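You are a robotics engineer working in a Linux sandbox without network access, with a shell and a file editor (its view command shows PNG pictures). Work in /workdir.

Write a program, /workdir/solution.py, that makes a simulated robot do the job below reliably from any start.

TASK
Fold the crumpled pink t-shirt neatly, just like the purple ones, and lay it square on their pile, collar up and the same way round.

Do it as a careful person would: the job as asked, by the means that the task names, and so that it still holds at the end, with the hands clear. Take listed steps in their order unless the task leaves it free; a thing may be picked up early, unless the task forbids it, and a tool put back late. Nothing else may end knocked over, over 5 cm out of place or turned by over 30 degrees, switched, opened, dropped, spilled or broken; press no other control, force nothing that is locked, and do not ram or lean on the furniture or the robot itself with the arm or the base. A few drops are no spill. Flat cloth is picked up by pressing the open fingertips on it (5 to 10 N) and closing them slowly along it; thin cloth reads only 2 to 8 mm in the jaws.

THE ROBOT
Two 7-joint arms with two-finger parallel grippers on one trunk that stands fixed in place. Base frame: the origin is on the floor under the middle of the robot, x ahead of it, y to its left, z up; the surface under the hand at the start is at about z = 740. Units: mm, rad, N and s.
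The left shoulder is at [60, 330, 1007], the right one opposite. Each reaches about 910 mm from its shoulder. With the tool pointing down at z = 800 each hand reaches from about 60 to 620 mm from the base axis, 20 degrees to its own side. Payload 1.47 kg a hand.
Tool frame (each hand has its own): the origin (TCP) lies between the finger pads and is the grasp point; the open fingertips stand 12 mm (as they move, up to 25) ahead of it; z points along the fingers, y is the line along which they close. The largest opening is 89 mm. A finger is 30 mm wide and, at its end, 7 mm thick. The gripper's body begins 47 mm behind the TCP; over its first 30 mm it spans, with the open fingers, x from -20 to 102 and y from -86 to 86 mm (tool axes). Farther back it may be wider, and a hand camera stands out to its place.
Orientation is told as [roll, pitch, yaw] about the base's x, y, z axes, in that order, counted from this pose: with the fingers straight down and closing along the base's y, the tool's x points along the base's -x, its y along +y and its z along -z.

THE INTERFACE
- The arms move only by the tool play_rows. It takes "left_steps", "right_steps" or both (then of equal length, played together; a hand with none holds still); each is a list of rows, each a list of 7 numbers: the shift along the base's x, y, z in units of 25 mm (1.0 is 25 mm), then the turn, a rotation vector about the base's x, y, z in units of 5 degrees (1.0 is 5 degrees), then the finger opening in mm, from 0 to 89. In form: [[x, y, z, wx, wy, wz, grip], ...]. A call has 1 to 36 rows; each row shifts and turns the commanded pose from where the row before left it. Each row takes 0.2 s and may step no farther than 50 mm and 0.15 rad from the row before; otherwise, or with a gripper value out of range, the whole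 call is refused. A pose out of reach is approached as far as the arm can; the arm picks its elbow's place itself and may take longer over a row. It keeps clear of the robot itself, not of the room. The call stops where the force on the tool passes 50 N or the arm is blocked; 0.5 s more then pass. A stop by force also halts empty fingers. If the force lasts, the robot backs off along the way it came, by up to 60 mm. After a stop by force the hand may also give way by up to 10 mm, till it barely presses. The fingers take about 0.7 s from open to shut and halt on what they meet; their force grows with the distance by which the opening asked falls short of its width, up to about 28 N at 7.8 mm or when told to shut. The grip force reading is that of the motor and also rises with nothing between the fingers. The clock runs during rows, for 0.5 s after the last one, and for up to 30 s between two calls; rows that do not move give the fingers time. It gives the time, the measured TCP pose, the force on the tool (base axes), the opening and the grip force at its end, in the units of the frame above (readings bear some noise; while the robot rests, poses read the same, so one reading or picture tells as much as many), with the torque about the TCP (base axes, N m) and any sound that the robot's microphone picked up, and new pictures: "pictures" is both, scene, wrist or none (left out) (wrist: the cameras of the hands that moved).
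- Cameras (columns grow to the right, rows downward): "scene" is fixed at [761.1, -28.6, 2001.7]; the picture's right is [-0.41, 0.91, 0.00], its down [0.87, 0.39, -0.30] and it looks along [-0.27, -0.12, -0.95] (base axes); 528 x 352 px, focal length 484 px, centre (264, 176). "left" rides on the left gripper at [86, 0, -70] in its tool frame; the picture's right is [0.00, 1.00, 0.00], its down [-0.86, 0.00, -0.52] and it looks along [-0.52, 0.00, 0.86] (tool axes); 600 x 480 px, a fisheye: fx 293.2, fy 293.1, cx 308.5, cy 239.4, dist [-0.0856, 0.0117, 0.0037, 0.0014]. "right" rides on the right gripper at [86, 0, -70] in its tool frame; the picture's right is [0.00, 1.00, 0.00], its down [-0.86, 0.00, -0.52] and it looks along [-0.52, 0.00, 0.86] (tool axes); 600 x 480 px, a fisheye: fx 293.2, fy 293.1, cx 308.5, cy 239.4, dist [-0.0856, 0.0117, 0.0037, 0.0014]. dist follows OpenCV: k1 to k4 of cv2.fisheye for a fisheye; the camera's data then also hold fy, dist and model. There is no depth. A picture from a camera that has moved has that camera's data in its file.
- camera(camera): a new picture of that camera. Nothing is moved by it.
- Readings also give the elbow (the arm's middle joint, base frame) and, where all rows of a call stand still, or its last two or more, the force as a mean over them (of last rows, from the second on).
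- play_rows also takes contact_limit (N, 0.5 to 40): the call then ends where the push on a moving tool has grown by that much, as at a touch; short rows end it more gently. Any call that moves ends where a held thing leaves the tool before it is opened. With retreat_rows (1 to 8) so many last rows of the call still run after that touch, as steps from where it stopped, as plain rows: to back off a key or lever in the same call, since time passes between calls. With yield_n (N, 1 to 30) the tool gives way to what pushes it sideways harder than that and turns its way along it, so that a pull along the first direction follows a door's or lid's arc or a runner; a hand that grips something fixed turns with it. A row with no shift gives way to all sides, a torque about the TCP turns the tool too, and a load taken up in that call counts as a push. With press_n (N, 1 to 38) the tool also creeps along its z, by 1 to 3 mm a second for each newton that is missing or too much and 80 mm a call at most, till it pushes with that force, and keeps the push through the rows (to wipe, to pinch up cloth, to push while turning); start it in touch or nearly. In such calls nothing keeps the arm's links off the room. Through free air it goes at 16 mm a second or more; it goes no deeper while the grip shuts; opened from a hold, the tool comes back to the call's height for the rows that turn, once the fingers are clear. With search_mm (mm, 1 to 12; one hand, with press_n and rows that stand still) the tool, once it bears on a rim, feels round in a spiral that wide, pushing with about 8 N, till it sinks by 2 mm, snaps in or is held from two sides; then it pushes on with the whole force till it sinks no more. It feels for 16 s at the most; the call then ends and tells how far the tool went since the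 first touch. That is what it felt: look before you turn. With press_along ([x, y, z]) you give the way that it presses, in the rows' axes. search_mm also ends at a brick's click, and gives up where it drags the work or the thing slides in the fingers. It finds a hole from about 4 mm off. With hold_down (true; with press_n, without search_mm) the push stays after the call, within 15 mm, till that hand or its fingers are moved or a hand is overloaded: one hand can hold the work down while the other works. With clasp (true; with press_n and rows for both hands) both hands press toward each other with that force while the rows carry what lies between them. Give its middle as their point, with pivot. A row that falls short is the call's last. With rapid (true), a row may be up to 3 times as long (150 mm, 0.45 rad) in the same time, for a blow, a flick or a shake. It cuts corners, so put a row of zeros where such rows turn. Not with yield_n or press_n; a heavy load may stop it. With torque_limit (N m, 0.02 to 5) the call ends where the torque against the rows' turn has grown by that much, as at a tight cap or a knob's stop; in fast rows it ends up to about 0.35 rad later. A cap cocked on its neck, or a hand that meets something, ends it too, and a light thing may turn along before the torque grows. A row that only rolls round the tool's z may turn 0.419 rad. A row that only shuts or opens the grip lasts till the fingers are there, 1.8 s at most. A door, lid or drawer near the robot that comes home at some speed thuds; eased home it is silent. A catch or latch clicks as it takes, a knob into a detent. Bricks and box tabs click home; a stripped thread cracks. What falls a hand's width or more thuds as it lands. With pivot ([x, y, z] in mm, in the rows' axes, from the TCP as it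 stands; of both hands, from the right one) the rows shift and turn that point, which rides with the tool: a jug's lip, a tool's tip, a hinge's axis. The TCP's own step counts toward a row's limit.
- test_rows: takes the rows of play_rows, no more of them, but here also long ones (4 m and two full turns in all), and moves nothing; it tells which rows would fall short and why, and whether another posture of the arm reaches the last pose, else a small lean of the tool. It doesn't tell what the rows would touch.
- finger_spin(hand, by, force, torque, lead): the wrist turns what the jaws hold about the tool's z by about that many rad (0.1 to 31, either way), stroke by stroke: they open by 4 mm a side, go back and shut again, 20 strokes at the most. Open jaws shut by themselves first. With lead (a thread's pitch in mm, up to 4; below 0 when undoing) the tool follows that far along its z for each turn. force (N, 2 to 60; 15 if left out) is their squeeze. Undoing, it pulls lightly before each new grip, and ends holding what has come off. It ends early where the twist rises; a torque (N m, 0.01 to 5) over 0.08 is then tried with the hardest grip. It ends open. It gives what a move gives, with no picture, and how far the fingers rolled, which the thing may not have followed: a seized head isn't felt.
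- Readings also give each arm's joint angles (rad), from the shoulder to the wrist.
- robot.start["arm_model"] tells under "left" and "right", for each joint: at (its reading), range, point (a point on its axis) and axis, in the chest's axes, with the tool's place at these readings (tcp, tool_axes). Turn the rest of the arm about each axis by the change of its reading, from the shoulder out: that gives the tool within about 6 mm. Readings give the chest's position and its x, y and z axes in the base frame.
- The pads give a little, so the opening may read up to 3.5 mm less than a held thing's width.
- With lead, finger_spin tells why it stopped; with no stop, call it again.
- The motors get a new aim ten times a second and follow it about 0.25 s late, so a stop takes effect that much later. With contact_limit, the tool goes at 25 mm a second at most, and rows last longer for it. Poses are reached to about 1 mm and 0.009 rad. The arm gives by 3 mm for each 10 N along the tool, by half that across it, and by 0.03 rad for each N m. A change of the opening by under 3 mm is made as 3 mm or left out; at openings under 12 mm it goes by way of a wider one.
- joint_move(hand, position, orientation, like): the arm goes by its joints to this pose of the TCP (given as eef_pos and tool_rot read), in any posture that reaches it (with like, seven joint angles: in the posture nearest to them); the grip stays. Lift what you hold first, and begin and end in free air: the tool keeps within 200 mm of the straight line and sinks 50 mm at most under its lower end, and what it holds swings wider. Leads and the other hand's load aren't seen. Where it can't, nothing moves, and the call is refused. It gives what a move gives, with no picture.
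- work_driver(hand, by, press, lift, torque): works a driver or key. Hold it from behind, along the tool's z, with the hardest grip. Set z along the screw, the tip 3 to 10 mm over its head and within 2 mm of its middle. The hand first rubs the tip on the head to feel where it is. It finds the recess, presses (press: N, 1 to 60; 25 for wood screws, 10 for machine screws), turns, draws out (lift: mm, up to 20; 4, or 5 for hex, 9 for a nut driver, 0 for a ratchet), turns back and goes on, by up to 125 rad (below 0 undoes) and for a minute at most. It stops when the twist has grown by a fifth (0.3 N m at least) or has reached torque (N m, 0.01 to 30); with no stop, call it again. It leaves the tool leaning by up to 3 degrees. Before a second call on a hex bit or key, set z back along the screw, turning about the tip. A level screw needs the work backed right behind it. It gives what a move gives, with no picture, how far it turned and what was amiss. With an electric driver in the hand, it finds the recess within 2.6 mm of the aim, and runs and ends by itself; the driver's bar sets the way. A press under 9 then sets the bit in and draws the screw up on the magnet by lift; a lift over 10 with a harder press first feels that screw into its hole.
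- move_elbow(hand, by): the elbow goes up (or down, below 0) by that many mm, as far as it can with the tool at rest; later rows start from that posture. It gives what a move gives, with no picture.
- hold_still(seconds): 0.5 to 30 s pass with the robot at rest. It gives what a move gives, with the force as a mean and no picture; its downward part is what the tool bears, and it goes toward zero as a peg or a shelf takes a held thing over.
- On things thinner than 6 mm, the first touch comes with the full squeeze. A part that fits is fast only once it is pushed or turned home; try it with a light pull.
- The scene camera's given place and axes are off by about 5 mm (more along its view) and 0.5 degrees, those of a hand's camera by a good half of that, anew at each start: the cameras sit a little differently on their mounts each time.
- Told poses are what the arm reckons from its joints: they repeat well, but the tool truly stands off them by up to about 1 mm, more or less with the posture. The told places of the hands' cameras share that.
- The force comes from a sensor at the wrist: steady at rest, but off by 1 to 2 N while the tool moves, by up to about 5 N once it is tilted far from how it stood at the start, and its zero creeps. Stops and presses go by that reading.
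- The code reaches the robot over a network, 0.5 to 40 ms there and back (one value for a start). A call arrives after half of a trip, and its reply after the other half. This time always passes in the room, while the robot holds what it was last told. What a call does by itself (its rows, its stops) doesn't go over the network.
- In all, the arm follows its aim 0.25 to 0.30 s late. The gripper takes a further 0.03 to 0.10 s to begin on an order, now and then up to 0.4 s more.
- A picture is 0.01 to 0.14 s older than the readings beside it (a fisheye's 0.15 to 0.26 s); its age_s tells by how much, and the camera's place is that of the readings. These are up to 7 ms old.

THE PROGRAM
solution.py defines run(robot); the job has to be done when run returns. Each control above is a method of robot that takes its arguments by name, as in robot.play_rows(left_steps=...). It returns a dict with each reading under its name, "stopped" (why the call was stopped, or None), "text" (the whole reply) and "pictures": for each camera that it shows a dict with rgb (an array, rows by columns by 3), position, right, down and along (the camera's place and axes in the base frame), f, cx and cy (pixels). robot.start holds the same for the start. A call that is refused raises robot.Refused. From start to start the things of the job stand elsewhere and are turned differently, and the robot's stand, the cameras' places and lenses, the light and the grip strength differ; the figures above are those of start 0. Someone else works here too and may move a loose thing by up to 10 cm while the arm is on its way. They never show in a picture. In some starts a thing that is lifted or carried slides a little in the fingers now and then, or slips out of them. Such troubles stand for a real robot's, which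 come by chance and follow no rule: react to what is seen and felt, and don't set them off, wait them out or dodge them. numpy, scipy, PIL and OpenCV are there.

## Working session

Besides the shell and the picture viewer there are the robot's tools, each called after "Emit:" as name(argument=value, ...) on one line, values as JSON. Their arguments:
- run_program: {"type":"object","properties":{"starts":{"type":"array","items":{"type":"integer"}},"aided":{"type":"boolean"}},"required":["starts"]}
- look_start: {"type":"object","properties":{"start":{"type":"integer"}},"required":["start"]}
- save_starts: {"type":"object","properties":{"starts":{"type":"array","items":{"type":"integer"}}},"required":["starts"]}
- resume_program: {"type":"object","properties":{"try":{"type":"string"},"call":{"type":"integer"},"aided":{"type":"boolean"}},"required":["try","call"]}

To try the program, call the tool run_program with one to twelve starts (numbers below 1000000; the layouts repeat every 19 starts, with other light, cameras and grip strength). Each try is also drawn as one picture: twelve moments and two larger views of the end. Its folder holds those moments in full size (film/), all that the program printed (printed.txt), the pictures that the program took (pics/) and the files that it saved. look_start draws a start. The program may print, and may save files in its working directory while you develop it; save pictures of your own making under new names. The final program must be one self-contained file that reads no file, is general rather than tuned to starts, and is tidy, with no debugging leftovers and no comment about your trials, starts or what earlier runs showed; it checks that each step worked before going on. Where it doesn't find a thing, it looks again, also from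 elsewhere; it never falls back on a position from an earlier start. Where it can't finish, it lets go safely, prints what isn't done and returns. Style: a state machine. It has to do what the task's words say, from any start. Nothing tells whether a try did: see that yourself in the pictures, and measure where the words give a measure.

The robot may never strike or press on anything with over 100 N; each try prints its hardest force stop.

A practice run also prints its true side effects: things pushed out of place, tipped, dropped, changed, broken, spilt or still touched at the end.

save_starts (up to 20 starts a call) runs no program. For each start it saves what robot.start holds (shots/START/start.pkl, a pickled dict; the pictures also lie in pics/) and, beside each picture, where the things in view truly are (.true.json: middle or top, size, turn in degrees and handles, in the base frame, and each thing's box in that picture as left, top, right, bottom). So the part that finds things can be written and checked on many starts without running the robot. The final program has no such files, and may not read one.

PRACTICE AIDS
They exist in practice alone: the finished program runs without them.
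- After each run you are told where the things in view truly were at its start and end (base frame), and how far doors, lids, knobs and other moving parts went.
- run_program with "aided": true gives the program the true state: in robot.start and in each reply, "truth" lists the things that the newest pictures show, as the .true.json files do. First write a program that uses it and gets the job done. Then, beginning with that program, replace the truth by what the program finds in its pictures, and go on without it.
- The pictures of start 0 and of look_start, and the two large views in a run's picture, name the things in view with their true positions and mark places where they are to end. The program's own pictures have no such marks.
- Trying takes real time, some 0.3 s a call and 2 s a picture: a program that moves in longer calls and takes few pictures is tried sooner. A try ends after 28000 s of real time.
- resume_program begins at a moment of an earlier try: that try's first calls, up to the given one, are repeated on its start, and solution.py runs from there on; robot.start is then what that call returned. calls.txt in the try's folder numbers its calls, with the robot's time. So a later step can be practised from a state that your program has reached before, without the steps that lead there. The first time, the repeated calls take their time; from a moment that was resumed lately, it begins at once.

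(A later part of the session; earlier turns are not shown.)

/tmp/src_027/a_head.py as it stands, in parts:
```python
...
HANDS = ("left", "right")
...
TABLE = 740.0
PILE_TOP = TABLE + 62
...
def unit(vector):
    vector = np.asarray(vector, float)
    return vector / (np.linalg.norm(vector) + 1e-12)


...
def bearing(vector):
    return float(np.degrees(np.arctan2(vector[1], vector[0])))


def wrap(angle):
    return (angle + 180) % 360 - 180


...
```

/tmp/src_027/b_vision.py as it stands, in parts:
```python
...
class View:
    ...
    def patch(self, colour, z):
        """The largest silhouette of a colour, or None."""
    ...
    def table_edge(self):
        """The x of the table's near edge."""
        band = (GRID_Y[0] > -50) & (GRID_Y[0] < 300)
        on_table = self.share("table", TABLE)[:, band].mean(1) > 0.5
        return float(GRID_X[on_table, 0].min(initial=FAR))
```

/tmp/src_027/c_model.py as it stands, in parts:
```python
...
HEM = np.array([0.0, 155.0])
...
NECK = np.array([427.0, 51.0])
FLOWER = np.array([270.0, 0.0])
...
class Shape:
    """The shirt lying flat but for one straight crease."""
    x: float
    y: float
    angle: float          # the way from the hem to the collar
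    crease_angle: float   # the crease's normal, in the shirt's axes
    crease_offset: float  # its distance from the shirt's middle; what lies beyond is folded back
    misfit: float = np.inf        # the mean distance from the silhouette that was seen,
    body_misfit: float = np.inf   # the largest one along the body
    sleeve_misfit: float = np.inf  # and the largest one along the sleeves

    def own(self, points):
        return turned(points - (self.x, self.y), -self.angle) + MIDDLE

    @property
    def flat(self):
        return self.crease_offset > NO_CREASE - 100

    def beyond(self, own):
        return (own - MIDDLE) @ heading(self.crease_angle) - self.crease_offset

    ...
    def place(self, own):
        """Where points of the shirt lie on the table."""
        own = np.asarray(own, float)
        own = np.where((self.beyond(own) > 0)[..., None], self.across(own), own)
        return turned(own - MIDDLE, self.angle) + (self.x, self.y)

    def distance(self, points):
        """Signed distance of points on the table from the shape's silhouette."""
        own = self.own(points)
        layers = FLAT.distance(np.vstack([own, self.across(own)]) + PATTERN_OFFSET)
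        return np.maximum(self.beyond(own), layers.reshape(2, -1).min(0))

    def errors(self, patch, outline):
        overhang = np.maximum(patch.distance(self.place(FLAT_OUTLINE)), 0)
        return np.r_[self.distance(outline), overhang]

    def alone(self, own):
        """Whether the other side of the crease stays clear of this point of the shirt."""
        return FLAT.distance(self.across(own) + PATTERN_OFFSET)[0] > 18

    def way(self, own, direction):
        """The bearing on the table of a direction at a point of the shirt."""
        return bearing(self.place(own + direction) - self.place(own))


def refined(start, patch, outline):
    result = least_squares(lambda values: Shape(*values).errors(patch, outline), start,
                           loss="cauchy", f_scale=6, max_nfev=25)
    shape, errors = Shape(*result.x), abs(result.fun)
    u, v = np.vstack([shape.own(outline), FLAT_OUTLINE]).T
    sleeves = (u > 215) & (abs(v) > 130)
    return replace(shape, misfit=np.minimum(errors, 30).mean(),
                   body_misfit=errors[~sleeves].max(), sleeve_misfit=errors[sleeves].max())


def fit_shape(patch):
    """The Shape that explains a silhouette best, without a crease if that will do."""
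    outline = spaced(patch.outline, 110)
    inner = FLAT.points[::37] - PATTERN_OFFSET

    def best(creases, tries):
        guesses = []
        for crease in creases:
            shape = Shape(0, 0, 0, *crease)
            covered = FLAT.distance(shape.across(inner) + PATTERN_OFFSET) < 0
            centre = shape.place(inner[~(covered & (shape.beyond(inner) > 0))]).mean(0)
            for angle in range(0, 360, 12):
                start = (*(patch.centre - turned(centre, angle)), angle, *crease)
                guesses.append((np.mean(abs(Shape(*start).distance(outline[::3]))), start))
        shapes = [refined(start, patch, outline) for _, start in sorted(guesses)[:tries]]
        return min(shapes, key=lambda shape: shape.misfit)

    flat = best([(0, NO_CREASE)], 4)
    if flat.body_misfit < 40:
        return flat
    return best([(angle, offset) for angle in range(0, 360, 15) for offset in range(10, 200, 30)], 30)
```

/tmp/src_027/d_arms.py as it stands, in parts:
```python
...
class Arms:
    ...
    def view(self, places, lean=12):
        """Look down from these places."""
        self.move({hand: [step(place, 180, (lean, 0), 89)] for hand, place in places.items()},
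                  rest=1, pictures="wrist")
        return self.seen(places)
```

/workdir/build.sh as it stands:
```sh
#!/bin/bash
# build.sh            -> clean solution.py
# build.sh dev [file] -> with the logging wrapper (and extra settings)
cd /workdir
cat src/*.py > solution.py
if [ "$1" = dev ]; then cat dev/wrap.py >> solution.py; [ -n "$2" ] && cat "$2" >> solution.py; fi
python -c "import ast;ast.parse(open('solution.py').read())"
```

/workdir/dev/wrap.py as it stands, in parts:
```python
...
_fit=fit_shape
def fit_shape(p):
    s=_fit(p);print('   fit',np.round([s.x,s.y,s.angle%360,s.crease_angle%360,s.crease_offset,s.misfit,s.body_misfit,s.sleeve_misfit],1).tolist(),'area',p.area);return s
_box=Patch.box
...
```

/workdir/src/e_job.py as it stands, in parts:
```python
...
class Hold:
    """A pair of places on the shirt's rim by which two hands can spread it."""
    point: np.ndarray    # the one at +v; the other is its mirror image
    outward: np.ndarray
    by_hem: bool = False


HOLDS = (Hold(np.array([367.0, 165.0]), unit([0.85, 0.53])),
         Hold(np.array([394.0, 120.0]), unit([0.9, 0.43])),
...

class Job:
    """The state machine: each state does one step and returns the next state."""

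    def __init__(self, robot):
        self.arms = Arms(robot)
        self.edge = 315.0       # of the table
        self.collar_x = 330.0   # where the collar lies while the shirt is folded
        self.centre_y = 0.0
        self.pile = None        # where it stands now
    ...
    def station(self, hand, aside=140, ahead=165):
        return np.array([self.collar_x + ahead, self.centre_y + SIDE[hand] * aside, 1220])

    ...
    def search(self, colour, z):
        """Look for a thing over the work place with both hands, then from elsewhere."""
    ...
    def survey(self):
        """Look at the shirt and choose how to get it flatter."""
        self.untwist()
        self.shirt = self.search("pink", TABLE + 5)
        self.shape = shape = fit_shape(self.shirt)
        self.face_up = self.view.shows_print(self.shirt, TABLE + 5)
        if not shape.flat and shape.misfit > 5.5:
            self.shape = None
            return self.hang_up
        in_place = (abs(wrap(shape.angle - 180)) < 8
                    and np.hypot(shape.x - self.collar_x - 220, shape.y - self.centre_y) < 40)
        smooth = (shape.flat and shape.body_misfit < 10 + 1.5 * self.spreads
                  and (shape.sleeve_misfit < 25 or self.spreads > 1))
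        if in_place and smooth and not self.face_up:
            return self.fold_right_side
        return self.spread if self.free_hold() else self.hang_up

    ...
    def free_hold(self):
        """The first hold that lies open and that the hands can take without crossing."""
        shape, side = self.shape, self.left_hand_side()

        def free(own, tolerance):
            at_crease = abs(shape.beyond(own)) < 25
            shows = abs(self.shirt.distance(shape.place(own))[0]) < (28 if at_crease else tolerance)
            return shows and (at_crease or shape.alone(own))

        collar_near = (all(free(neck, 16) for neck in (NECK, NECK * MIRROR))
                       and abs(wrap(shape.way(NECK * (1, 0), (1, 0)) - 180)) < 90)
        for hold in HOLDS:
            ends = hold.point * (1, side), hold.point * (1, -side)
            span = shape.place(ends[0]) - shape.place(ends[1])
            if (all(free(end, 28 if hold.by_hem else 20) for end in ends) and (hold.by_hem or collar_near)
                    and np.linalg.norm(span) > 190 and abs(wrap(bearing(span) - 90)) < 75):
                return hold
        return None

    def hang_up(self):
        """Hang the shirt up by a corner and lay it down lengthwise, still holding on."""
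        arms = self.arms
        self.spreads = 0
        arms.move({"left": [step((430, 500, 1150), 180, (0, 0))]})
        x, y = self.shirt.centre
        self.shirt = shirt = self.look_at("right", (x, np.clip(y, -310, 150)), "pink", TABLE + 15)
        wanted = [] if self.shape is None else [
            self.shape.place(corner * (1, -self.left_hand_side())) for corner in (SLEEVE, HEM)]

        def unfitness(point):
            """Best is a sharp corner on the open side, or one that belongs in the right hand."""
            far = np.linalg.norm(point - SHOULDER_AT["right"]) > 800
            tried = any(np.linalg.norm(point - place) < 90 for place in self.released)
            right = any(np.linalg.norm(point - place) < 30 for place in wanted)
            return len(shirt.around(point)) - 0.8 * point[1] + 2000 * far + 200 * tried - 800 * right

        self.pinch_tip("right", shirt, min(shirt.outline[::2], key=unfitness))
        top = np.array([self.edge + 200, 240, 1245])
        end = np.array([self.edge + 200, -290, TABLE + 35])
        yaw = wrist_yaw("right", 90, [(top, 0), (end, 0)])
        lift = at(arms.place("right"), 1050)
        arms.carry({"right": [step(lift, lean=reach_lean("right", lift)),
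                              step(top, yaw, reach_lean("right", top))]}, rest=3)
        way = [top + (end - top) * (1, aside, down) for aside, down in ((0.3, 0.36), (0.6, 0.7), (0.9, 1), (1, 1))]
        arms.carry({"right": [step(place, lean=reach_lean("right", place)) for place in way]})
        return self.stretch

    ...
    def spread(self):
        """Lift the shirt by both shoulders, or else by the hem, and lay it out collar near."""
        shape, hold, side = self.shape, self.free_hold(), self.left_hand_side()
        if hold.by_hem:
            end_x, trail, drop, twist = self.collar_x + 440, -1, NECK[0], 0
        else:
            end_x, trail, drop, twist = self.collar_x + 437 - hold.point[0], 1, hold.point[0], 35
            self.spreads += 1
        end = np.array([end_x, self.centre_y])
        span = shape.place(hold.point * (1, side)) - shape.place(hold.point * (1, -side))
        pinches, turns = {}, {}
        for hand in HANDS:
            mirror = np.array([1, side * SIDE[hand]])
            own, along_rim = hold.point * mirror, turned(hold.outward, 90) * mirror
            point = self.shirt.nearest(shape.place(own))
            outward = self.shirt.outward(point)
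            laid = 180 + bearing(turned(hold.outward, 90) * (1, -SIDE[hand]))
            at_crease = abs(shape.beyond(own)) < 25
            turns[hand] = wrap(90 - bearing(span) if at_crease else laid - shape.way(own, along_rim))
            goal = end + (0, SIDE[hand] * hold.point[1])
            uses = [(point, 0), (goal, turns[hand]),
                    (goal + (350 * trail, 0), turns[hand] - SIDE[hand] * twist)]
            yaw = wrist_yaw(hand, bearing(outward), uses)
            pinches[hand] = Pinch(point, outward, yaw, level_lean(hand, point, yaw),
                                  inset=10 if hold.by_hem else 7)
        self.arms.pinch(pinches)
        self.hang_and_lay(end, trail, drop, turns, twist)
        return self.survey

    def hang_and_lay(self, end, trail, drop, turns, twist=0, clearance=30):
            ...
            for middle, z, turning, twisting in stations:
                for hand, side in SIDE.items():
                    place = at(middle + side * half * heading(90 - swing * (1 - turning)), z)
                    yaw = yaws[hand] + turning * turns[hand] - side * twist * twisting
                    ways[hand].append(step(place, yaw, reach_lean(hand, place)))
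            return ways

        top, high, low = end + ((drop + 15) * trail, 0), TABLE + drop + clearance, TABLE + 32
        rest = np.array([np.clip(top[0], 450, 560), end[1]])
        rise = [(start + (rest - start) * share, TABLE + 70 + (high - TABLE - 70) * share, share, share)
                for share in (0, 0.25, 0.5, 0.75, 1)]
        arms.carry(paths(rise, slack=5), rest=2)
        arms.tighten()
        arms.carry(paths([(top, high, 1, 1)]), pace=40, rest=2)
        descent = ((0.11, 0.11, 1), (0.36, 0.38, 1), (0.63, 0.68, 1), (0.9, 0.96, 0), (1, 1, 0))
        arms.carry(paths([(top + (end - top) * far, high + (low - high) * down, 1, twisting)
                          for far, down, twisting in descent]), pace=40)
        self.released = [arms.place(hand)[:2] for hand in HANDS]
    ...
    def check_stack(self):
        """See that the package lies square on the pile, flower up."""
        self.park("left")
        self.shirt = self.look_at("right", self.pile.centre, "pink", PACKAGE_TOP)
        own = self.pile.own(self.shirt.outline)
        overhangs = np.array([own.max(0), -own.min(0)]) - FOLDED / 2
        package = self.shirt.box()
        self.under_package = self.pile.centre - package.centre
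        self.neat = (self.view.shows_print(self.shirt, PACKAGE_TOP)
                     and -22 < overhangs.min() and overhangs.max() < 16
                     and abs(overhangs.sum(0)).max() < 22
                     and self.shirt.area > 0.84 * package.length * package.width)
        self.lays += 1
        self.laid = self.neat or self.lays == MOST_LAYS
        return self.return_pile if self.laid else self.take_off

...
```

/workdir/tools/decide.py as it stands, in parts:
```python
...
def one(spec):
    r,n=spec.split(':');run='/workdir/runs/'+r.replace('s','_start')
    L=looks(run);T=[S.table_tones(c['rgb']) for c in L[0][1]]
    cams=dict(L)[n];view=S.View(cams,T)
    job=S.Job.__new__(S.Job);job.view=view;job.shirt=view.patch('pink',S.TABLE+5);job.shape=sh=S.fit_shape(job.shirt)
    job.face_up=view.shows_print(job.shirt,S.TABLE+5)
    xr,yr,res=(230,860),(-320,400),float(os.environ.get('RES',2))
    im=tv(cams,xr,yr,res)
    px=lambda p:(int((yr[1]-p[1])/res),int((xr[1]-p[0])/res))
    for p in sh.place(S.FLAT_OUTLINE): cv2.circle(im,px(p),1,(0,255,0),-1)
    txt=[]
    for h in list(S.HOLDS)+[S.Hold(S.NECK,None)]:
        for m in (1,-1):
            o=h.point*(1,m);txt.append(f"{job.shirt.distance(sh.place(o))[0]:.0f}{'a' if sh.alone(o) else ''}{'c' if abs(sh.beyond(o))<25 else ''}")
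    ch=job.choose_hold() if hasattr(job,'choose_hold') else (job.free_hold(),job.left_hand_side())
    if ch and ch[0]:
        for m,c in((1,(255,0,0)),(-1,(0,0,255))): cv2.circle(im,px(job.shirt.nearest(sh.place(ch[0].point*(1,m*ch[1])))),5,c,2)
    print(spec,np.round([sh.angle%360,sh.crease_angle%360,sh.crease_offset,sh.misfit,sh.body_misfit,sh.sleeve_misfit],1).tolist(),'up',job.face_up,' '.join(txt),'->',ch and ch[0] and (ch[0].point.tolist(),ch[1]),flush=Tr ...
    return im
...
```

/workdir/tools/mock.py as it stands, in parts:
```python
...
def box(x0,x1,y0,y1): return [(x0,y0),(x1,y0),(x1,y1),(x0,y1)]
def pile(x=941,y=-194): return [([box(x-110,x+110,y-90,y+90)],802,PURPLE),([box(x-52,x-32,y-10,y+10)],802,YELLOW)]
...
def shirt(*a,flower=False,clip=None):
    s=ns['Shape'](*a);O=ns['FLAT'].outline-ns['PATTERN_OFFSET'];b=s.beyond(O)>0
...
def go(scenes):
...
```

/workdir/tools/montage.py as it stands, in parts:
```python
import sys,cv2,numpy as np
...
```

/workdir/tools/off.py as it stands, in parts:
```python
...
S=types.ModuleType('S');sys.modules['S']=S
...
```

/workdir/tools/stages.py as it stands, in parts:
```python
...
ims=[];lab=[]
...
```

View /workdir/view/m.png

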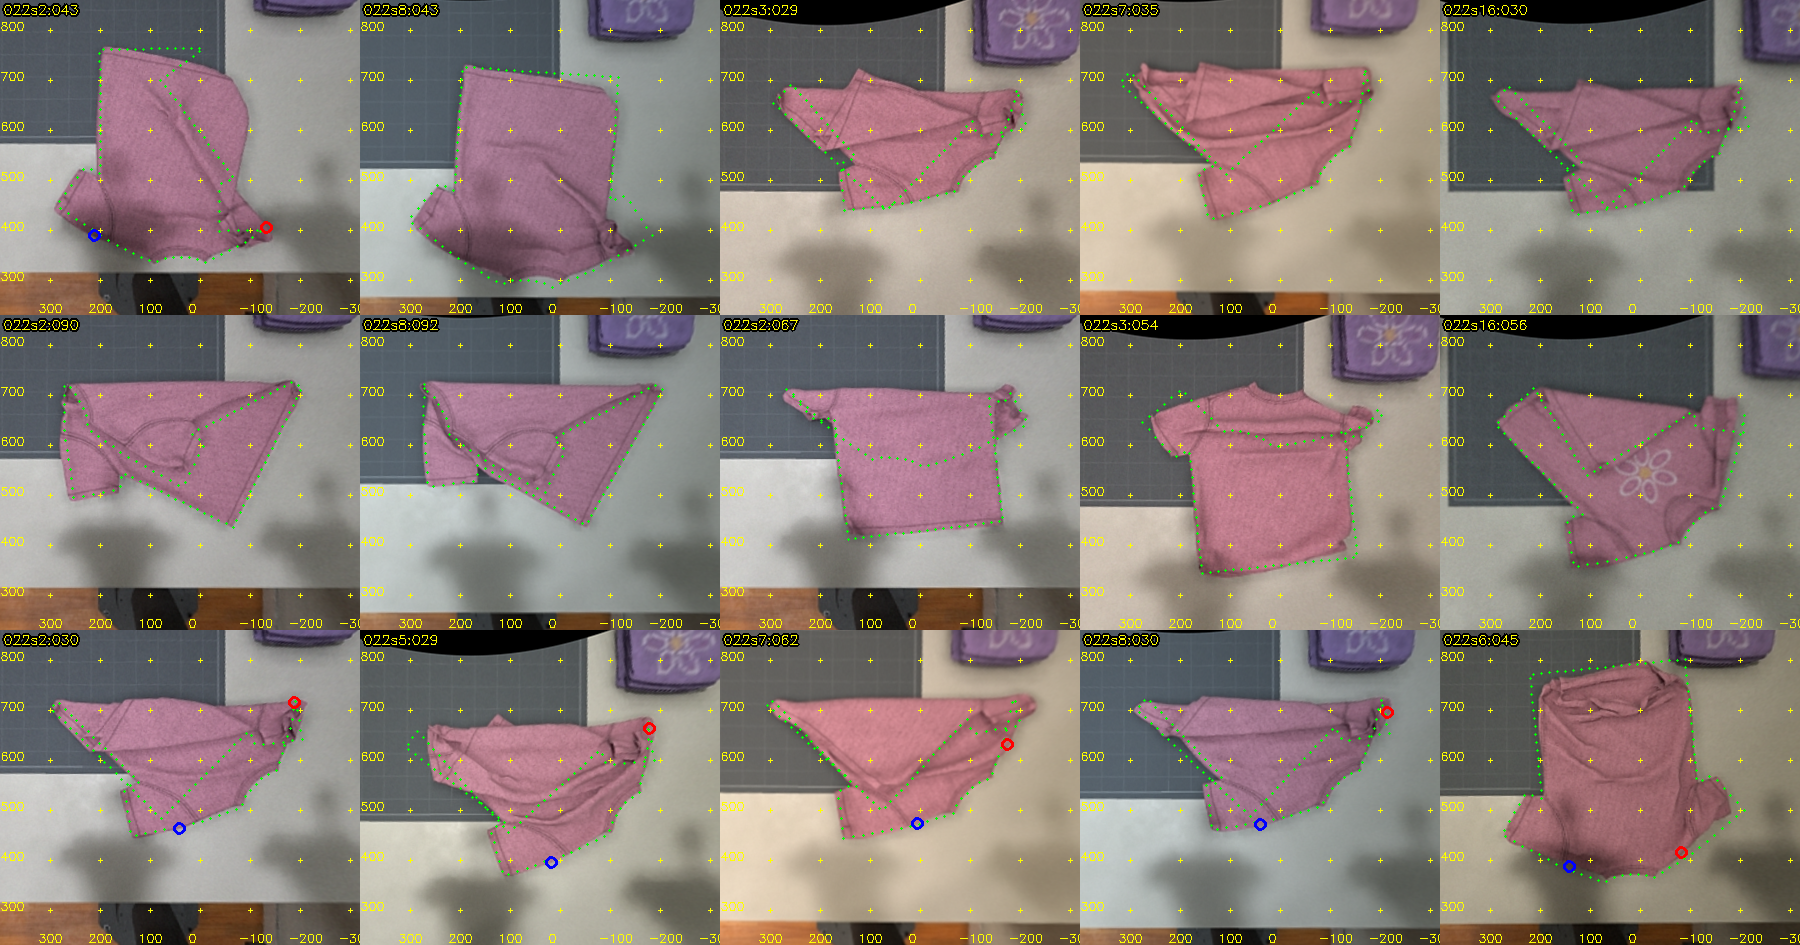

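```bash
cd /workdir; python - <<'E'
p='src/e_job.py';s=open(p).read()
def sub(a,b,n=1):
    global s
    assert s.count(a)>=1,a
    s=s.replace(a,b) if n==0 else s.replace(a,b,n)
def between(a,b,new):
    global s
    i=s.index(a);j=s.index(b,i);s=s[:i]+new+s[j:]
between('HOLDS = (','class Job','''BY_SLEEVES = Hold(np.array([367.0, 165.0]), unit([0.85, 0.53]))
BY_SHOULDERS = Hold(np.array([394.0, 120.0]), unit([0.9, 0.43]))
BY_HEM = Hold(HEM, unit([-1, 1]))


''')
sub('    by_hem: bool = False\n','')
sub('hold.by_hem','hold is BY_HEM',0)
between('        if not shape.flat and shape.misfit > 5.5:','    def hang_up','''        if not shape.flat and shape.misfit > 8:
            self.shape = None
            return self.hang_up
        in_place = (abs(wrap(shape.angle - 180)) < 8
                    and np.hypot(shape.x - self.collar_x - 220, shape.y - self.centre_y) < 40)
        leeway = 1.5 * self.spreads
        smooth = (shape.flat and shape.body_misfit < 10 + leeway and shape.hem_misfit < 14 + 2 * leeway
                  and (shape.sleeve_misfit < 25 or self.spreads > 1))
        if in_place and smooth and not self.face_up:
            return self.fold_right_side
        return self.spread if self.choose_hold() else self.hang_up

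    def left_hand_side(self):
        """The side (sign of v) that the left hand must hold to lay the shirt face down."""
        return 1 if self.face_up == (self.shape.beyond(FLOWER) < 0) else -1

    def choose_hold(self):
        """A hold that lies open and does not cross the hands, with the left hand's side, or None.

        Where no flower shows, it may be hidden, so the hands may also take the other sides.
        """
        shape = self.shape

        def shows(own, tolerance):
            return all(abs(self.shirt.distance(shape.place(own * (1, v)))[0]) < tolerance for v in (1, -1))

        def uncovered(own):
            return all(shape.alone(own * (1, v)) or abs(shape.beyond(own * (1, v))) < 25 for v in (1, -1))

        collar_near = (shows(NECK, 22) and uncovered(NECK)
                       and abs(wrap(shape.way(NECK * (1, 0), (1, 0)) - 180)) < 90)
        holds = [hold for hold, free in (
            (BY_SLEEVES, collar_near and shape.flat and shows(BY_SLEEVES.point, 12)),
            (BY_SHOULDERS, collar_near and shows(BY_SHOULDERS.point, 20)),
            (BY_HEM, shows(HEM, 28) and uncovered(HEM))) if free]
        wanted = self.left_hand_side()
        for side in (wanted,) if self.face_up else (wanted, -wanted):
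            for hold in holds:
                span = shape.place(hold.point * (1, side)) - shape.place(hold.point * (1, -side))
                if np.linalg.norm(span) > 190 and abs(wrap(bearing(span) - 90)) < 75:
                    return hold, side
        return None

''')
sub('shape, hold, side = self.shape, self.free_hold(), self.left_hand_side()','shape, (hold, side) = self.shape, self.choose_hold()')
sub('''        rest = np.array([np.clip(top[0], 450, 560), end[1]])
''','''        top[0] = max(top[0], 340)  # nearer hands would swing the elbows out
        rest = np.array([np.clip(top[0], 450, 560), end[1]])
''')
open(p,'w').write(s)
p='src/c_model.py';s=open(p).read()
between('    misfit: float = np.inf','    def own(','''    misfit: float = np.inf       # the mean distance from the silhouette that was seen,
    hem_misfit: float = np.inf   # and the largest ones along the hem, the body and the sleeves
    body_misfit: float = np.inf
    sleeve_misfit: float = np.inf

''')
between('    sleeves = (u > 215)','def fit_shape','''    hem, sleeves = u < 50, (u > 215) & (abs(v) > 130)
    return replace(shape, misfit=np.minimum(errors, 30).mean(), hem_misfit=errors[hem].max(),
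                   body_misfit=errors[~hem & ~sleeves].max(), sleeve_misfit=errors[sleeves].max())


''')
sub('if flat.body_misfit < 40:','if max(flat.hem_misfit, flat.body_misfit) < 40:')
open(p,'w').write(s)
p='dev/wrap.py';s=open(p).read()
sub('s.misfit,s.body_misfit','s.misfit,s.hem_misfit,s.body_misfit');open(p,'w').write(s)
p='tools/decide.py';s=open(p).read()
sub('list(S.HOLDS)','[S.BY_SLEEVES,S.BY_SHOULDERS,S.BY_HEM]');sub('sh.misfit,sh.body','sh.misfit,sh.hem_misfit,sh.body');sub('Pool(4)','Pool(2)');open(p,'w').write(s)
E
python tools/decide.py 022s2:043,022s8:043,022s3:029,022s7:035,022s16:030,022s2:090,022s8:092,022s2:067,022s3:054,022s16:056,022s2:030,022s5:029,022s0:030,022s4:029,022s6:032,022s10:029,022s16:079,022s14:030,022s3:078,022s8:069 | sort
python tools/decide.py 022s0:043,022s0:056,022s0:067,022s3:091,022s3:102,022s3:112,022s4:055,022s5:043,022s5:058,022s6:058,022s6:070,022s6:102,022s7:074,022s7:119,022s10:054,022s10:066,022s14:041,022s14:052,022s16:103,022s16:113 | sort
```

```text
022s0:030 [357.3, 0.0, 400.0, 6.8, 17.5, 25.9, 15.1] up True 10a 4a 15a 11a 17a 9a 22a 22a -> ([0.0, 155.0], 1)
022s10:029 [354.8, 5.2, 124.7, 2.4, 19.0, 5.5, 12.7] up True -31 -8c -56 -43 5a 23a -94 -83 -> ([0.0, 155.0], 1)
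022s14:030 [222.4, 136.0, 67.8, 2.4, 8.8, 13.1, 19.1] up False -6a -6a -1a 0a -59 11ac 0a -1a -> ([394.0, 120.0], -1)
022s16:030 [224.4, 135.8, 19.4, 3.7, 19.0, 19.7, 26.2] up False -7c -1 -9 1a -4 -5a 0a -1a -> ([394.0, 120.0], -1)
022s16:056 [224.4, 128.4, 94.7, 3.2, 8.5, 11.3, 30.0] up True 9a -6a 8a -2a -60 8a -2a -1a -> None
022s16:079 [3.2, 344.0, 139.8, 4.6, 14.4, 42.3, 43.0] up True 29a -44 45c -71 3a 11a -28 -82 -> ([0.0, 155.0], 1)
022s2:030 [225.6, 134.7, 27.5, 3.4, 17.2, 18.3, 21.1] up False -15c -3a -14 3a -27 4c 1a 4a -> ([394.0, 120.0], -1)
022s2:043 [180.3, 108.2, 115.2, 6.5, 30.2, 42.2, 17.8] up False -14c -7a -2a -1a -46 6a 3a 2a -> ([394.0, 120.0], -1)
022s2:067 [6.7, 352.5, 65.6, 2.0, 15.4, 6.7, 12.7] up False 2 -22 -12 -68 15a -0a -70 -129 -> ([0.0, 155.0], 1)
022s2:090 [63.8, 296.7, 53.1, 1.5, 7.1, 7.4, 8.4] up False -8a -32 -3a -52 3a 6c 6c -50 -> ([0.0, 155.0], 1)
022s3:029 [316.3, 42.4, -14.7, 3.9, 27.4, 31.2, 18.7] up False -0 -10c 1a -13 6a 8 -0a -1a -> ([394.0, 120.0], 1)
022s3:054 [5.9, 348.4, 121.6, 5.6, 22.3, 25.0, 26.5] up False 26c -42 -10 -75 1a 26a -75 -105 -> ([0.0, 155.0], 1)
022s3:078 [218.2, 139.8, 65.5, 2.6, 6.2, 5.2, 28.9] up False -0a -4a -4a -1a -81 9c -4a -1a -> ([394.0, 120.0], -1)
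022s4:029 [357.2, 1.6, 117.4, 2.2, 16.6, 3.8, 18.9] up True -40 -32 -48 -58 5a 20a -95 -92 -> ([0.0, 155.0], 1)
022s5:029 [233.1, 129.5, 46.8, 3.8, 42.9, 20.0, 15.1] up False -3c -4a -3 -0a -21 47a -0a 2a -> ([394.0, 120.0], -1)
022s6:032 [2.2, 357.8, 114.0, 3.7, 11.2, 39.6, 41.6] up True -26 -35 -49 -70 3a 14a -97 -102 -> ([0.0, 155.0], 1)
022s7:035 [228.9, 132.1, 52.0, 2.0, 17.6, 13.6, 6.1] up False -12 -4a -2 1a -35 22ac -0a -1a -> ([394.0, 120.0], -1)
022s8:043 [176.3, 0.0, 400.0, 7.4, 37.3, 22.9, 48.7] up False 7a -1a 8a 7a 37a 3a 20a 17a -> ([367.0, 165.0], -1)
022s8:069 [4.0, 355.2, 57.9, 1.8, 9.5, 10.6, 15.5] up False 6a -11 -20 -58 8a 1a -83 -116 -> ([0.0, 155.0], 1)
022s8:092 [117.7, 241.4, -42.5, 0.9, 4.7, 9.8, 5.5] up False -19 -1a -29 6a 2c -0a -52 -7c -> ([0.0, 155.0], -1)
022s0:043 [180.3, 0.0, 400.0, 3.4, 8.2, 23.7, 16.7] up False -5a -6a -3a 5a 7a 3a -0a 23a -> ([0.0, 155.0], -1)
022s0:056 [178.6, 0.0, 400.0, 4.1, 5.3, 12.1, 40.5] up False -7a -7a -2a 2a 4a 2a 2a 13a -> ([367.0, 165.0], -1)
022s0:067 [180.4, 0.0, 400.0, 1.9, 10.1, 9.5, 8.7] up False -4a -5a -0a 2a 9a 4a 2a 4a -> ([367.0, 165.0], -1)
022s10:054 [181.1, 0.0, 400.0, 3.7, 25.8, 8.7, 10.0] up False -6a -3a 0a 2a 23a 29a 3a 5a -> ([367.0, 165.0], -1)
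022s10:066 [179.7, 0.0, 400.0, 3.4, 22.3, 9.2, 10.8] up False -6a -2a 1a 3a 22a 0a 4a 4a -> ([367.0, 165.0], -1)
022s14:041 [180.0, 0.0, 400.0, 2.5, 16.0, 6.5, 26.3] up False -5a -1a -4a 2a 15a 12a 1a 2a -> ([367.0, 165.0], -1)
022s14:052 [180.8, 0.0, 400.0, 2.1, 14.8, 8.9, 11.5] up False -8a 1a -4a 5a 14a 1a -0a 4a -> ([367.0, 165.0], -1)
022s16:103 [181.8, 0.0, 400.0, 1.8, 15.5, 7.0, 10.1] up False -5a -2a 0a 3a 15a 2a 1a 4a -> ([367.0, 165.0], -1)
022s16:113 [180.7, 0.0, 400.0, 1.9, 9.2, 7.1, 11.6] up False -2a -1a 2a 3a 9a 1a 2a 5a -> ([367.0, 165.0], -1)
022s3:091 [178.7, 0.0, 400.0, 4.3, 18.7, 13.0, 12.8] up False 3a 2a 1a 7a 18a 0a 3a 9a -> ([367.0, 165.0], -1)
022s3:102 [181.3, 0.0, 400.0, 4.2, 18.8, 13.8, 8.9] up False 1a 5a 3a 10a 18a 2a 4a 10a -> ([367.0, 165.0], -1)
022s3:112 [181.2, 0.0, 400.0, 3.6, 15.4, 13.1, 10.5] up False -1a 4a 3a 11a 15a 1a 4a 9a -> ([367.0, 165.0], -1)
022s4:055 [181.2, 0.0, 400.0, 3.4, 9.0, 5.4, 64.5] up False -8a -5a -1a 0a 8a 2a 2a 0a -> ([367.0, 165.0], -1)
022s5:043 [173.9, 0.0, 400.0, 9.2, 23.8, 38.9, 24.5] up False 20a 2a 23a 12a 23a -0a 38a 29a -> ([0.0, 155.0], -1)
022s5:058 [181.9, 0.0, 400.0, 3.7, 7.6, 7.4, 44.6] up False -9a -6a -3a 2a 7a 3a -1a 3a -> ([367.0, 165.0], -1)
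022s6:058 [178.2, 0.0, 400.0, 7.1, 18.1, 8.2, 63.3] up False 3a 10a 1a 4a 18a 7a 2a 6a -> ([367.0, 165.0], -1)
022s6:070 [179.8, 0.0, 400.0, 4.7, 9.4, 15.4, 43.3] up False 5a -1a 5a 2a 5a 7a 15a 9a -> ([367.0, 165.0], -1)
022s6:102 [179.1, 0.0, 400.0, 3.7, 8.9, 13.6, 22.2] up False 4a -6a 9a 3a 6a 4a 11a 8a -> ([367.0, 165.0], -1)
022s7:074 [178.0, 0.0, 400.0, 5.4, 21.6, 8.8, 48.2] up False -5a -3a 0a 4a 21a 5a 5a 3a -> ([367.0, 165.0], -1)
022s7:119 [178.6, 0.0, 400.0, 4.6, 17.2, 10.6, 49.4] up False 2a 2a 8a 7a 16a -2a 8a 6a -> ([367.0, 165.0], -1)
```

View /workdir/view/m.png

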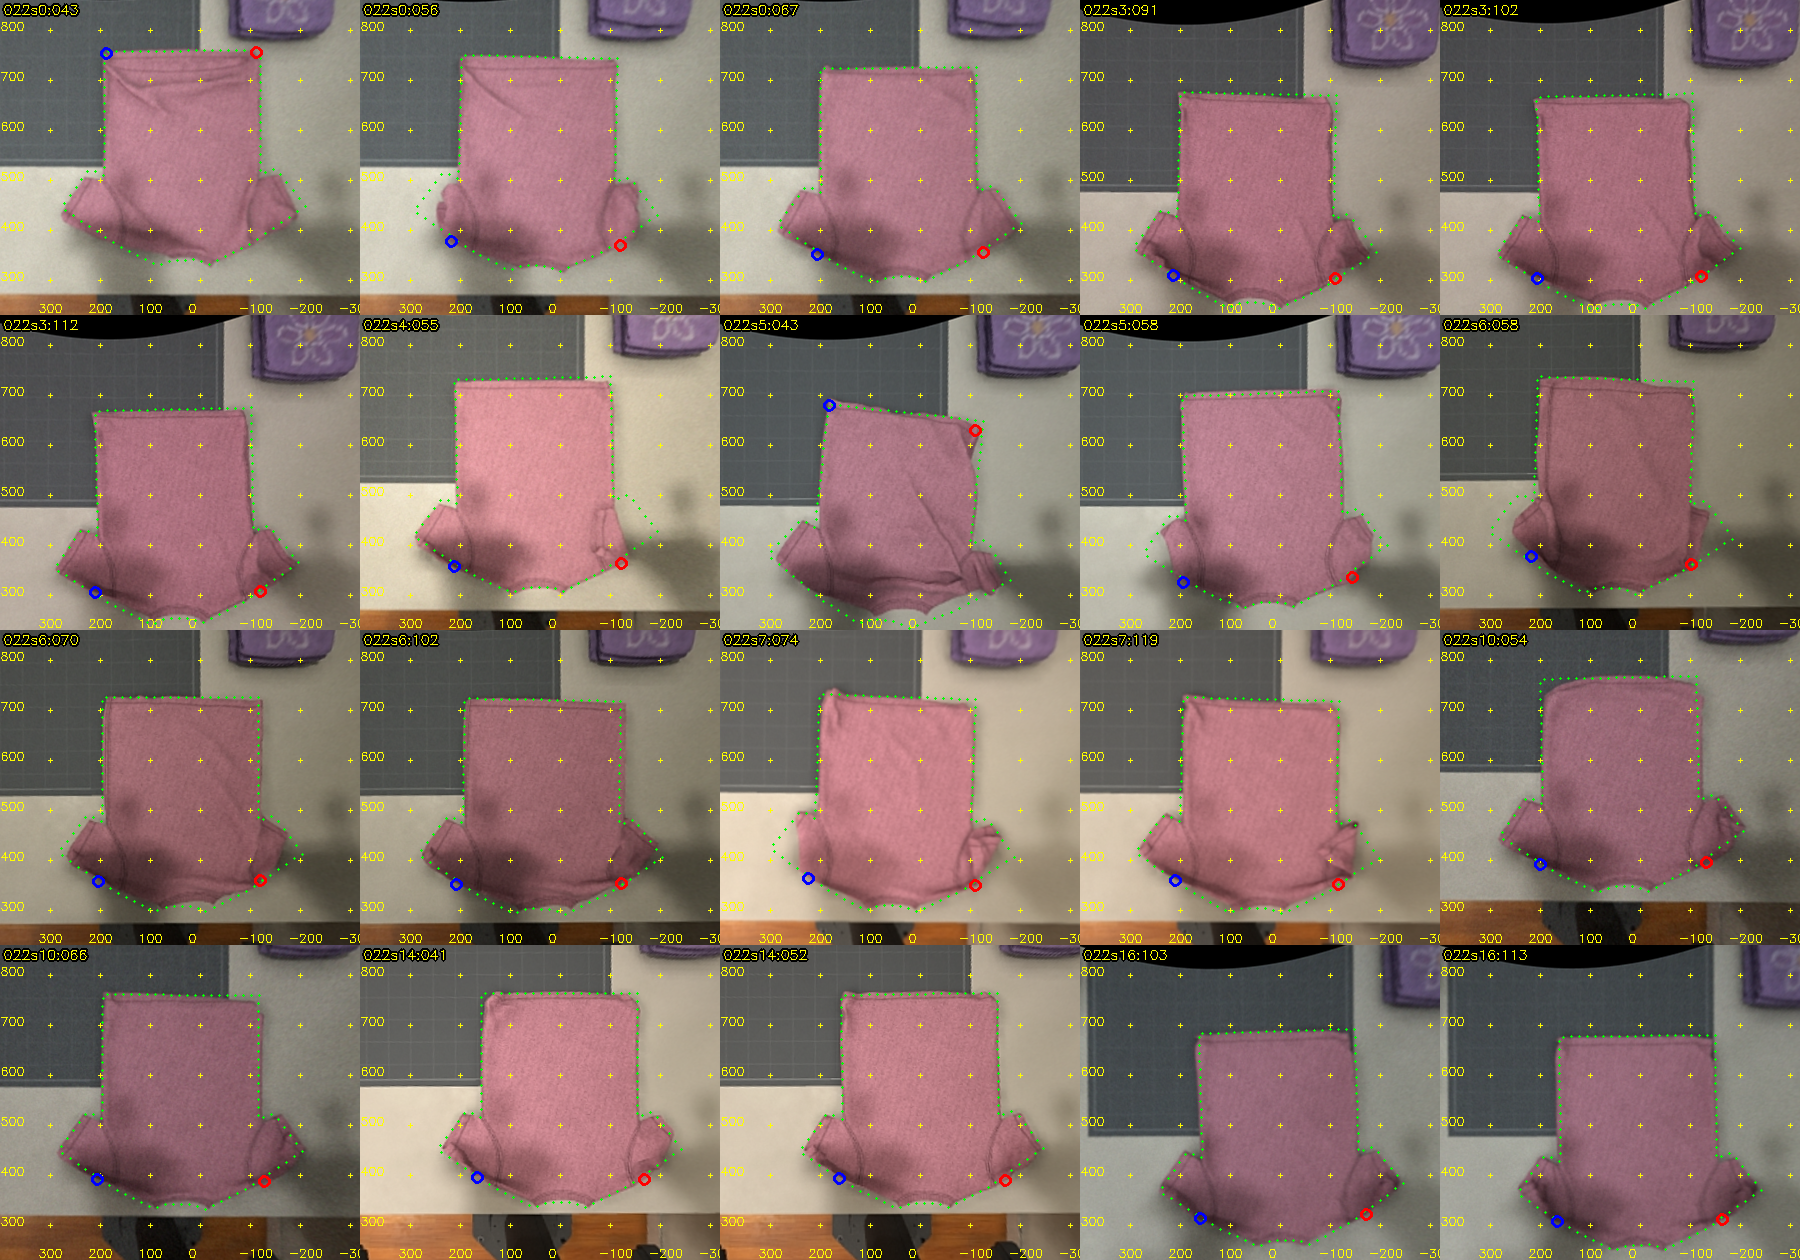

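```bash
cd /workdir; python - <<'E'
p='src/e_job.py';s=open(p).read()
a='''        collar_near = (shows(NECK, 22) and uncovered(NECK)
'''
assert a in s
s=s.replace(a,'''        collar_near = ((shape.flat or shows(NECK, 20) and uncovered(NECK))
''')
open(p,'w').write(s)
E
cat > /tmp/b1.py <<'E'
def setup(job):
    a=job.arms
    job.edge=a.view({h:job.station(h,ahead=110) for h in HANDS}).table_edge()
    v=a.view({h:job.station(h,ahead=260) for h in HANDS},35)
    job.pile=v.patch("purple",PILE_TOP-10).box()
    job.shirt=job.search('pink',TABLE+5);job.shape=fit_shape(job.shirt)
    job.collar_x=job.shape.x-215;job.centre_y=job.shape.y
def FIRST(job):
    setup(job)
    return job.fold_right_side
STOP_AT=('take_off','let_go')
E
sed -n 60,100p tools/mock.py; ./build.sh dev; python tools/mock.py back | grep -v "^#\|border" | tail -30; ./build.sh dev /tmp/b1.py
```

```text
def play(s,**kw):
    r=_play(s,**kw)
    for h in('left','right'):
        rows=kw.get(h+'_steps',[])
        if len(rows)>12 and max(abs(x[2]) for x in rows)<0.1 and s.r[h+'_eef_pos'][2]<850 and rows[-1][6]>60 and len(s.scenes)>1: s.scenes.pop(0)
    return r
Mock.play_rows=play
if __name__=='__main__':
    F=(585,60,180,0,400);pk=[([box(335,570,-33,153)],755,PINK)]
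    on=lambda x,y:[([box(x-112,x+112,y-93,y+93)],824,PINK)]+petals((x-40,y),825)
    strip=[([box(400,590,-33,153)],745,PINK),([box(590,770,-33,153)],810,PINK)]
    tail=[pile()+pk,pile(705,60)+pk,pile(705,60)+strip,pile(705,60)+on(705,60),pile(705,-194)+on(705,-194),pile()+on(941,-194)]
    first=[pile()+x for x in([([[(450,-280),(600,-200),(560,150),(480,100)]],744,PINK)],shirt(590,0,0,0,98,flower=True),shirt(620,0,218,139,52),shirt(*F),
        shirt(*F,clip=((-300,-300),(160,93))),shirt(*F,clip=((-300,-300),(93,93))),shirt(*F,clip=((-160,-93),(93,93))),shirt(*F,clip=((-93,-93),(93,93))))]
    go((first[-1:] if len(sys.argv)>1 else first)+tail)
== hang_and_lay [700  40] -1 305 
== survey
   fit [612.3, -13.0, 356.6, 270.0, 27.7, 6.7, 6.3, 33.0, 49.9] area 80440.0
== hang_up
== stretch
Trouble: the shirt's rim is not where it was
== let_go
== survey
   fit [752.8, 158.3, 301.1, 148.4, 23.9, 11.2, 83.9, 88.6, 155.0] area 61364.0
== hang_up
Trouble: the shirt's rim is not where it was
== let_go
== survey
   fit [752.8, 158.3, 301.1, 148.4, 23.9, 11.2, 83.9, 88.6, 155.0] area 61364.0
== hang_up
Trouble: the shirt's rim is not where it was
== let_go
== survey
   fit [752.8, 158.3, 301.1, 148.4, 23.9, 11.2, 83.9, 88.6, 155.0] area 61364.0
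== hang_up
Trouble: the shirt's rim is not where it was
== let_go
== survey
   fit [752.8, 158.3, 301.1, 148.4, 23.9, 11.2, 83.9, 88.6, 155.0] area 61364.0
== hang_up
Trouble: the shirt's rim is not where it was
== let_go
dev stop
END t 208.39999999999992 real 12 edge 316.0 collar 346.0 cy 38.0
```

```bash
cd /workdir; python - <<'E'
p='tools/mock.py';s=open(p).read()
s=s.replace("pile(705,-194)+on(705,-194),pile()+on(941,-194)]","pile()+on(941,-194)]")
s=s.replace("""    go((first""","""    if len(sys.argv)>1:
        def FIRST(job):
            job.pile=ns['Box'](np.array([941,-194.]),0,220,181);job.centre_y=60;job.shirt=job.search('pink',750);return job.turn_hem_back
        ns['FIRST']=FIRST
    go((first""")
open(p,'w').write(s)
E
./build.sh dev; python tools/mock.py back | grep -v "^#\|border" | head -30; ./build.sh dev /tmp/b1.py
```

```text
== turn_hem_back
   box [587.  60.] 0.0 424 186 fill 0.98
   box [453.  60.] 0.0 236 190 fill 0.98
== draw_pile
   box [ 944. -194.] 0.0 226 186 fill 0.97
   box [705.  60.] 0.0 224 186 fill 0.98
== lay_hem_on_pile
== fold_collar_over
== check_stack
   box [706.  60.] 0.0 230 190 fill 0.99
   CHECK far,left / near,right [[1.0, 0.0], [-1.0, 0.0]] fill 0.991 neat True
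== return_pile
   box [706.  60.] 0.0 230 190 fill 0.99
   box [ 944. -194.] 0.0 230 190 fill 0.99
== finish
END t 108.30000000000001 real 2 edge 315.0 collar 330.0 cy 60
```

Emit:
resume_program(try="022_start14", call=47, aided=true)

```text
start 14: the program ran to its end; ended at 160 s after 22 calls; force stops 0; side effects: none; picture: runs/029_start14/film.png
truly, at the start (base frame, mm): pink t-shirt middle [671.0, -324.0, 772.0], its own corners (two of the hem, then the upper outer ends) [[665.0, -374.0, 741.0], [654.0, -309.0, 741.0], [638.0, -244.0, 741.0], [721.0, -380.0, 741.0]], the middle of its top edge [660.0, -282.0, 779.0], 18% lying open
truly, at the end (base frame, mm): pink t-shirt middle [557.0, 18.0, 747.0], its own corners (two of the hem, then the upper outer ends) [[741.0, 20.0, 764.0], [752.0, -15.0, 759.0], [493.0, 35.0, 760.0], [497.0, 213.0, 750.0]], the middle of its top edge [357.0, -1.0, 742.0], 59% lying open; folded purple t-shirt middle [941.0, -244.0, 792.0], turned -90.0 degrees; folded purple t-shirt middle [947.0, -250.0, 771.0], turned -89.0 degrees; folded purple t-shirt middle [950.0, -246.0, 750.0], turned -91.0 degrees
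```

```bash
cd /workdir; cut -c1-200 runs/029_start14/log.txt | grep -v "^    [TP]"; XR=300,800 YR=-270,270 RES=1.4 COLS=4 python tools/stages.py 029 14 66 8
```

```text
#1 t=116.4 n=3 dt=1.2 real=5 PIC L[440,140,1220,180,12,0] F[0.3,-0.2,-0.3] w88.8 e[43,330,1304] q[0.4,-0.2,0.1,1.6,-0.1,1.6,0.5] R[440,-140,1220,180,12,0] F[0.3,0.0,-0.2] w88.4 e[51,-344,1304] q[0.7,-
#2 t=118.2 n=5 dt=1.8 real=5 PIC L[591,140,1220,180,35,0] F[1.0,0.1,-0.6] w88.8 e[83,317,1303] q[0.3,-0.1,0.1,1.6,-0.3,1.0,0.5] R[590,-140,1220,180,35,0] F[0.5,-0.2,0.2] w88.4 e[85,-322,1304] q[0.6,-0
   box [ 934. -240.] 0.0 230 190 fill 0.92
#3 t=119.9 n=4 dt=1.7 real=5 PIC L[494,141,1220,180,12,0] F[0.5,-0.4,-0.5] w88.8 e[88,314,1303] q[0.3,-0.1,0.1,1.4,-0.1,1.6,0.4] R[496,-140,1220,180,12,0] F[0.4,0.1,0.0] w88.4 e[90,-318,1303] q[0.6,-0
   fit [543.8, -0.4, 182.0, 0.0, 400.0, 2.0, 13.7, 9.5, 14.3] area 142324.0
== fold_right_side
#4 t=121.4 n=4 dt=1.5 real=3  L[479,309,1220,180,0,0] F[0.1,-0.3,-0.3] w88.8 e[91,331,1303] q[0.2,-0.1,-0.1,1.4,-0.0,1.8,0.1]
#5 t=124.1 n=10 dt=2.7 real=6 PIC R[723,-150,897,182,8,0] F[0.5,0.0,0.0] w26.4 e[278,-245,1191] q[0.4,0.7,-0.2,1.2,0.1,1.0,0.2]
   border [ 740. -150.] out -88 along -1.3 shift [-1.7  1.2]
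#6 t=125.3 n=3 dt=1.2 real=9  R[740,-140,777,182,8,0] F[1.1,0.1,1.3] w26.4 e[310,-233,1136] q[0.4,0.9,-0.2,1.2,0.1,0.8,0.2]
#7 t=127.3 n=4 dt=2.0 real=29  R[739,-140,769,182,8,0] F[-0.8,0.4,6.0] w2.4 e[312,-233,1132] q[0.4,1.0,-0.2,1.2,0.2,0.8,0.2]
#8 t=129.6 n=8 dt=2.3 real=39  R[733,-4,777,182,8,0] F[0.4,-0.5,0.5] w2.4 e[316,-188,1061] q[0.5,1.2,-0.2,0.7,0.1,1.1,0.4]
#9 t=131.6 n=6 dt=2.0 real=21  R[730,-5,892,182,8,0] F[0.5,-0.2,0.3] w22.0 e[317,-196,1074] q[0.5,1.2,-0.1,0.5,0.1,1.4,0.4]
#10 t=134.3 n=10 dt=2.7 real=7 PIC R[481,0,1191,180,14,0] F[0.4,0.1,-0.1] w88.8 e[124,-268,1291] q[0.8,0.1,-0.1,1.3,-0.1,1.5,0.7]
#11 t=136.7 n=9 dt=2.4 real=6 PIC R[485,-209,897,182,5,0] F[0.1,0.2,0.2] w25.6 e[97,-324,1302] q[0.6,-0.1,-0.3,2.3,-0.1,0.8,0.3]
   border [ 494. -208.] out -88 along 4.9 shift [ 6.8 -4.7]
#12 t=137.9 n=3 dt=1.2 real=7  R[500,-202,774,182,4,0] F[0.5,0.0,0.3] w25.6 e[177,-272,1274] q[0.6,0.3,-0.3,2.4,0.1,0.4,0.2]
#13 t=140.1 n=4 dt=2.2 real=33  R[501,-201,768,182,4,0] F[0.3,0.8,6.7] w2.8 e[182,-270,1272] q[0.6,0.3,-0.2,2.4,0.1,0.4,0.2]
#14 t=142.8 n=11 dt=2.7 real=44  R[492,16,784,182,4,0] F[0.2,-0.1,0.5] w2.8 e[193,-200,1239] q[0.8,0.5,-0.1,2.0,0.0,0.6,0.6]
#15 t=144.6 n=6 dt=1.8 real=22  R[492,16,901,182,4,0] F[0.4,0.0,0.0] w21.6 e[159,-236,1271] q[0.8,0.3,-0.1,1.9,-0.0,0.9,0.7]
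#16 t=146.9 n=8 dt=2.3 real=4 PIC R[478,0,1191,180,14,0] F[0.5,-0.3,0.1] w88.8 e[120,-272,1293] q[0.8,0.1,-0.1,1.3,-0.2,1.5,0.7]
== fold_left_side
#17 t=148.9 n=7 dt=2.0 real=2  R[478,-310,1220,180,0,0] F[0.5,0.0,0.4] w88.8 e[92,-337,1303] q[0.5,-0.1,-0.4,1.4,-0.0,1.8,0.1]
#18 t=151.6 n=10 dt=2.7 real=5 PIC L[715,166,897,182,5,0] F[0.7,-0.5,0.1] w26.0 e[283,270,1195] q[0.3,0.7,-0.0,1.3,-0.0,1.1,0.3]
   border [728. 166.] out 92 along 0.7 shift [2.7 0.7]
#19 t=153.7 n=3 dt=2.1 real=13  L[731,160,775,182,6,0] F[0.3,0.0,-0.4] w26.0 e[316,261,1143] q[0.3,0.9,-0.0,1.3,-0.0,0.9,0.3]
#20 t=156.0 n=4 dt=2.3 real=27  L[733,160,768,182,7,0] F[-1.1,0.0,6.0] w2.4 e[317,261,1140] q[0.3,0.9,-0.0,1.3,-0.0,0.8,0.3]
#21 t=158.4 n=8 dt=2.4 real=34  L[737,10,775,182,6,0] F[1.0,0.4,0.2] w2.4 e[327,199,1016] q[0.5,1.4,-0.0,0.4,-0.0,1.2,0.5]
#22 t=160.1 n=6 dt=1.7 real=24  L[735,10,831,182,6,0] F[0.3,0.0,-0.5] w21.6 e[326,199,1036] q[0.5,1.3,-0.0,0.4,-0.0,1.3,0.5]
    ! left hand out of reach, approached as far as the arm can: row 5 (row 5: the arm is stretched; short by 25.0 mm and 0.0 rad)
Trouble: a hand did not get to its place
== let_go
dev stop
END t 160.1 real 350 edge 318.0 collar 328.7768752549133 cy -0.42049176964837276
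```

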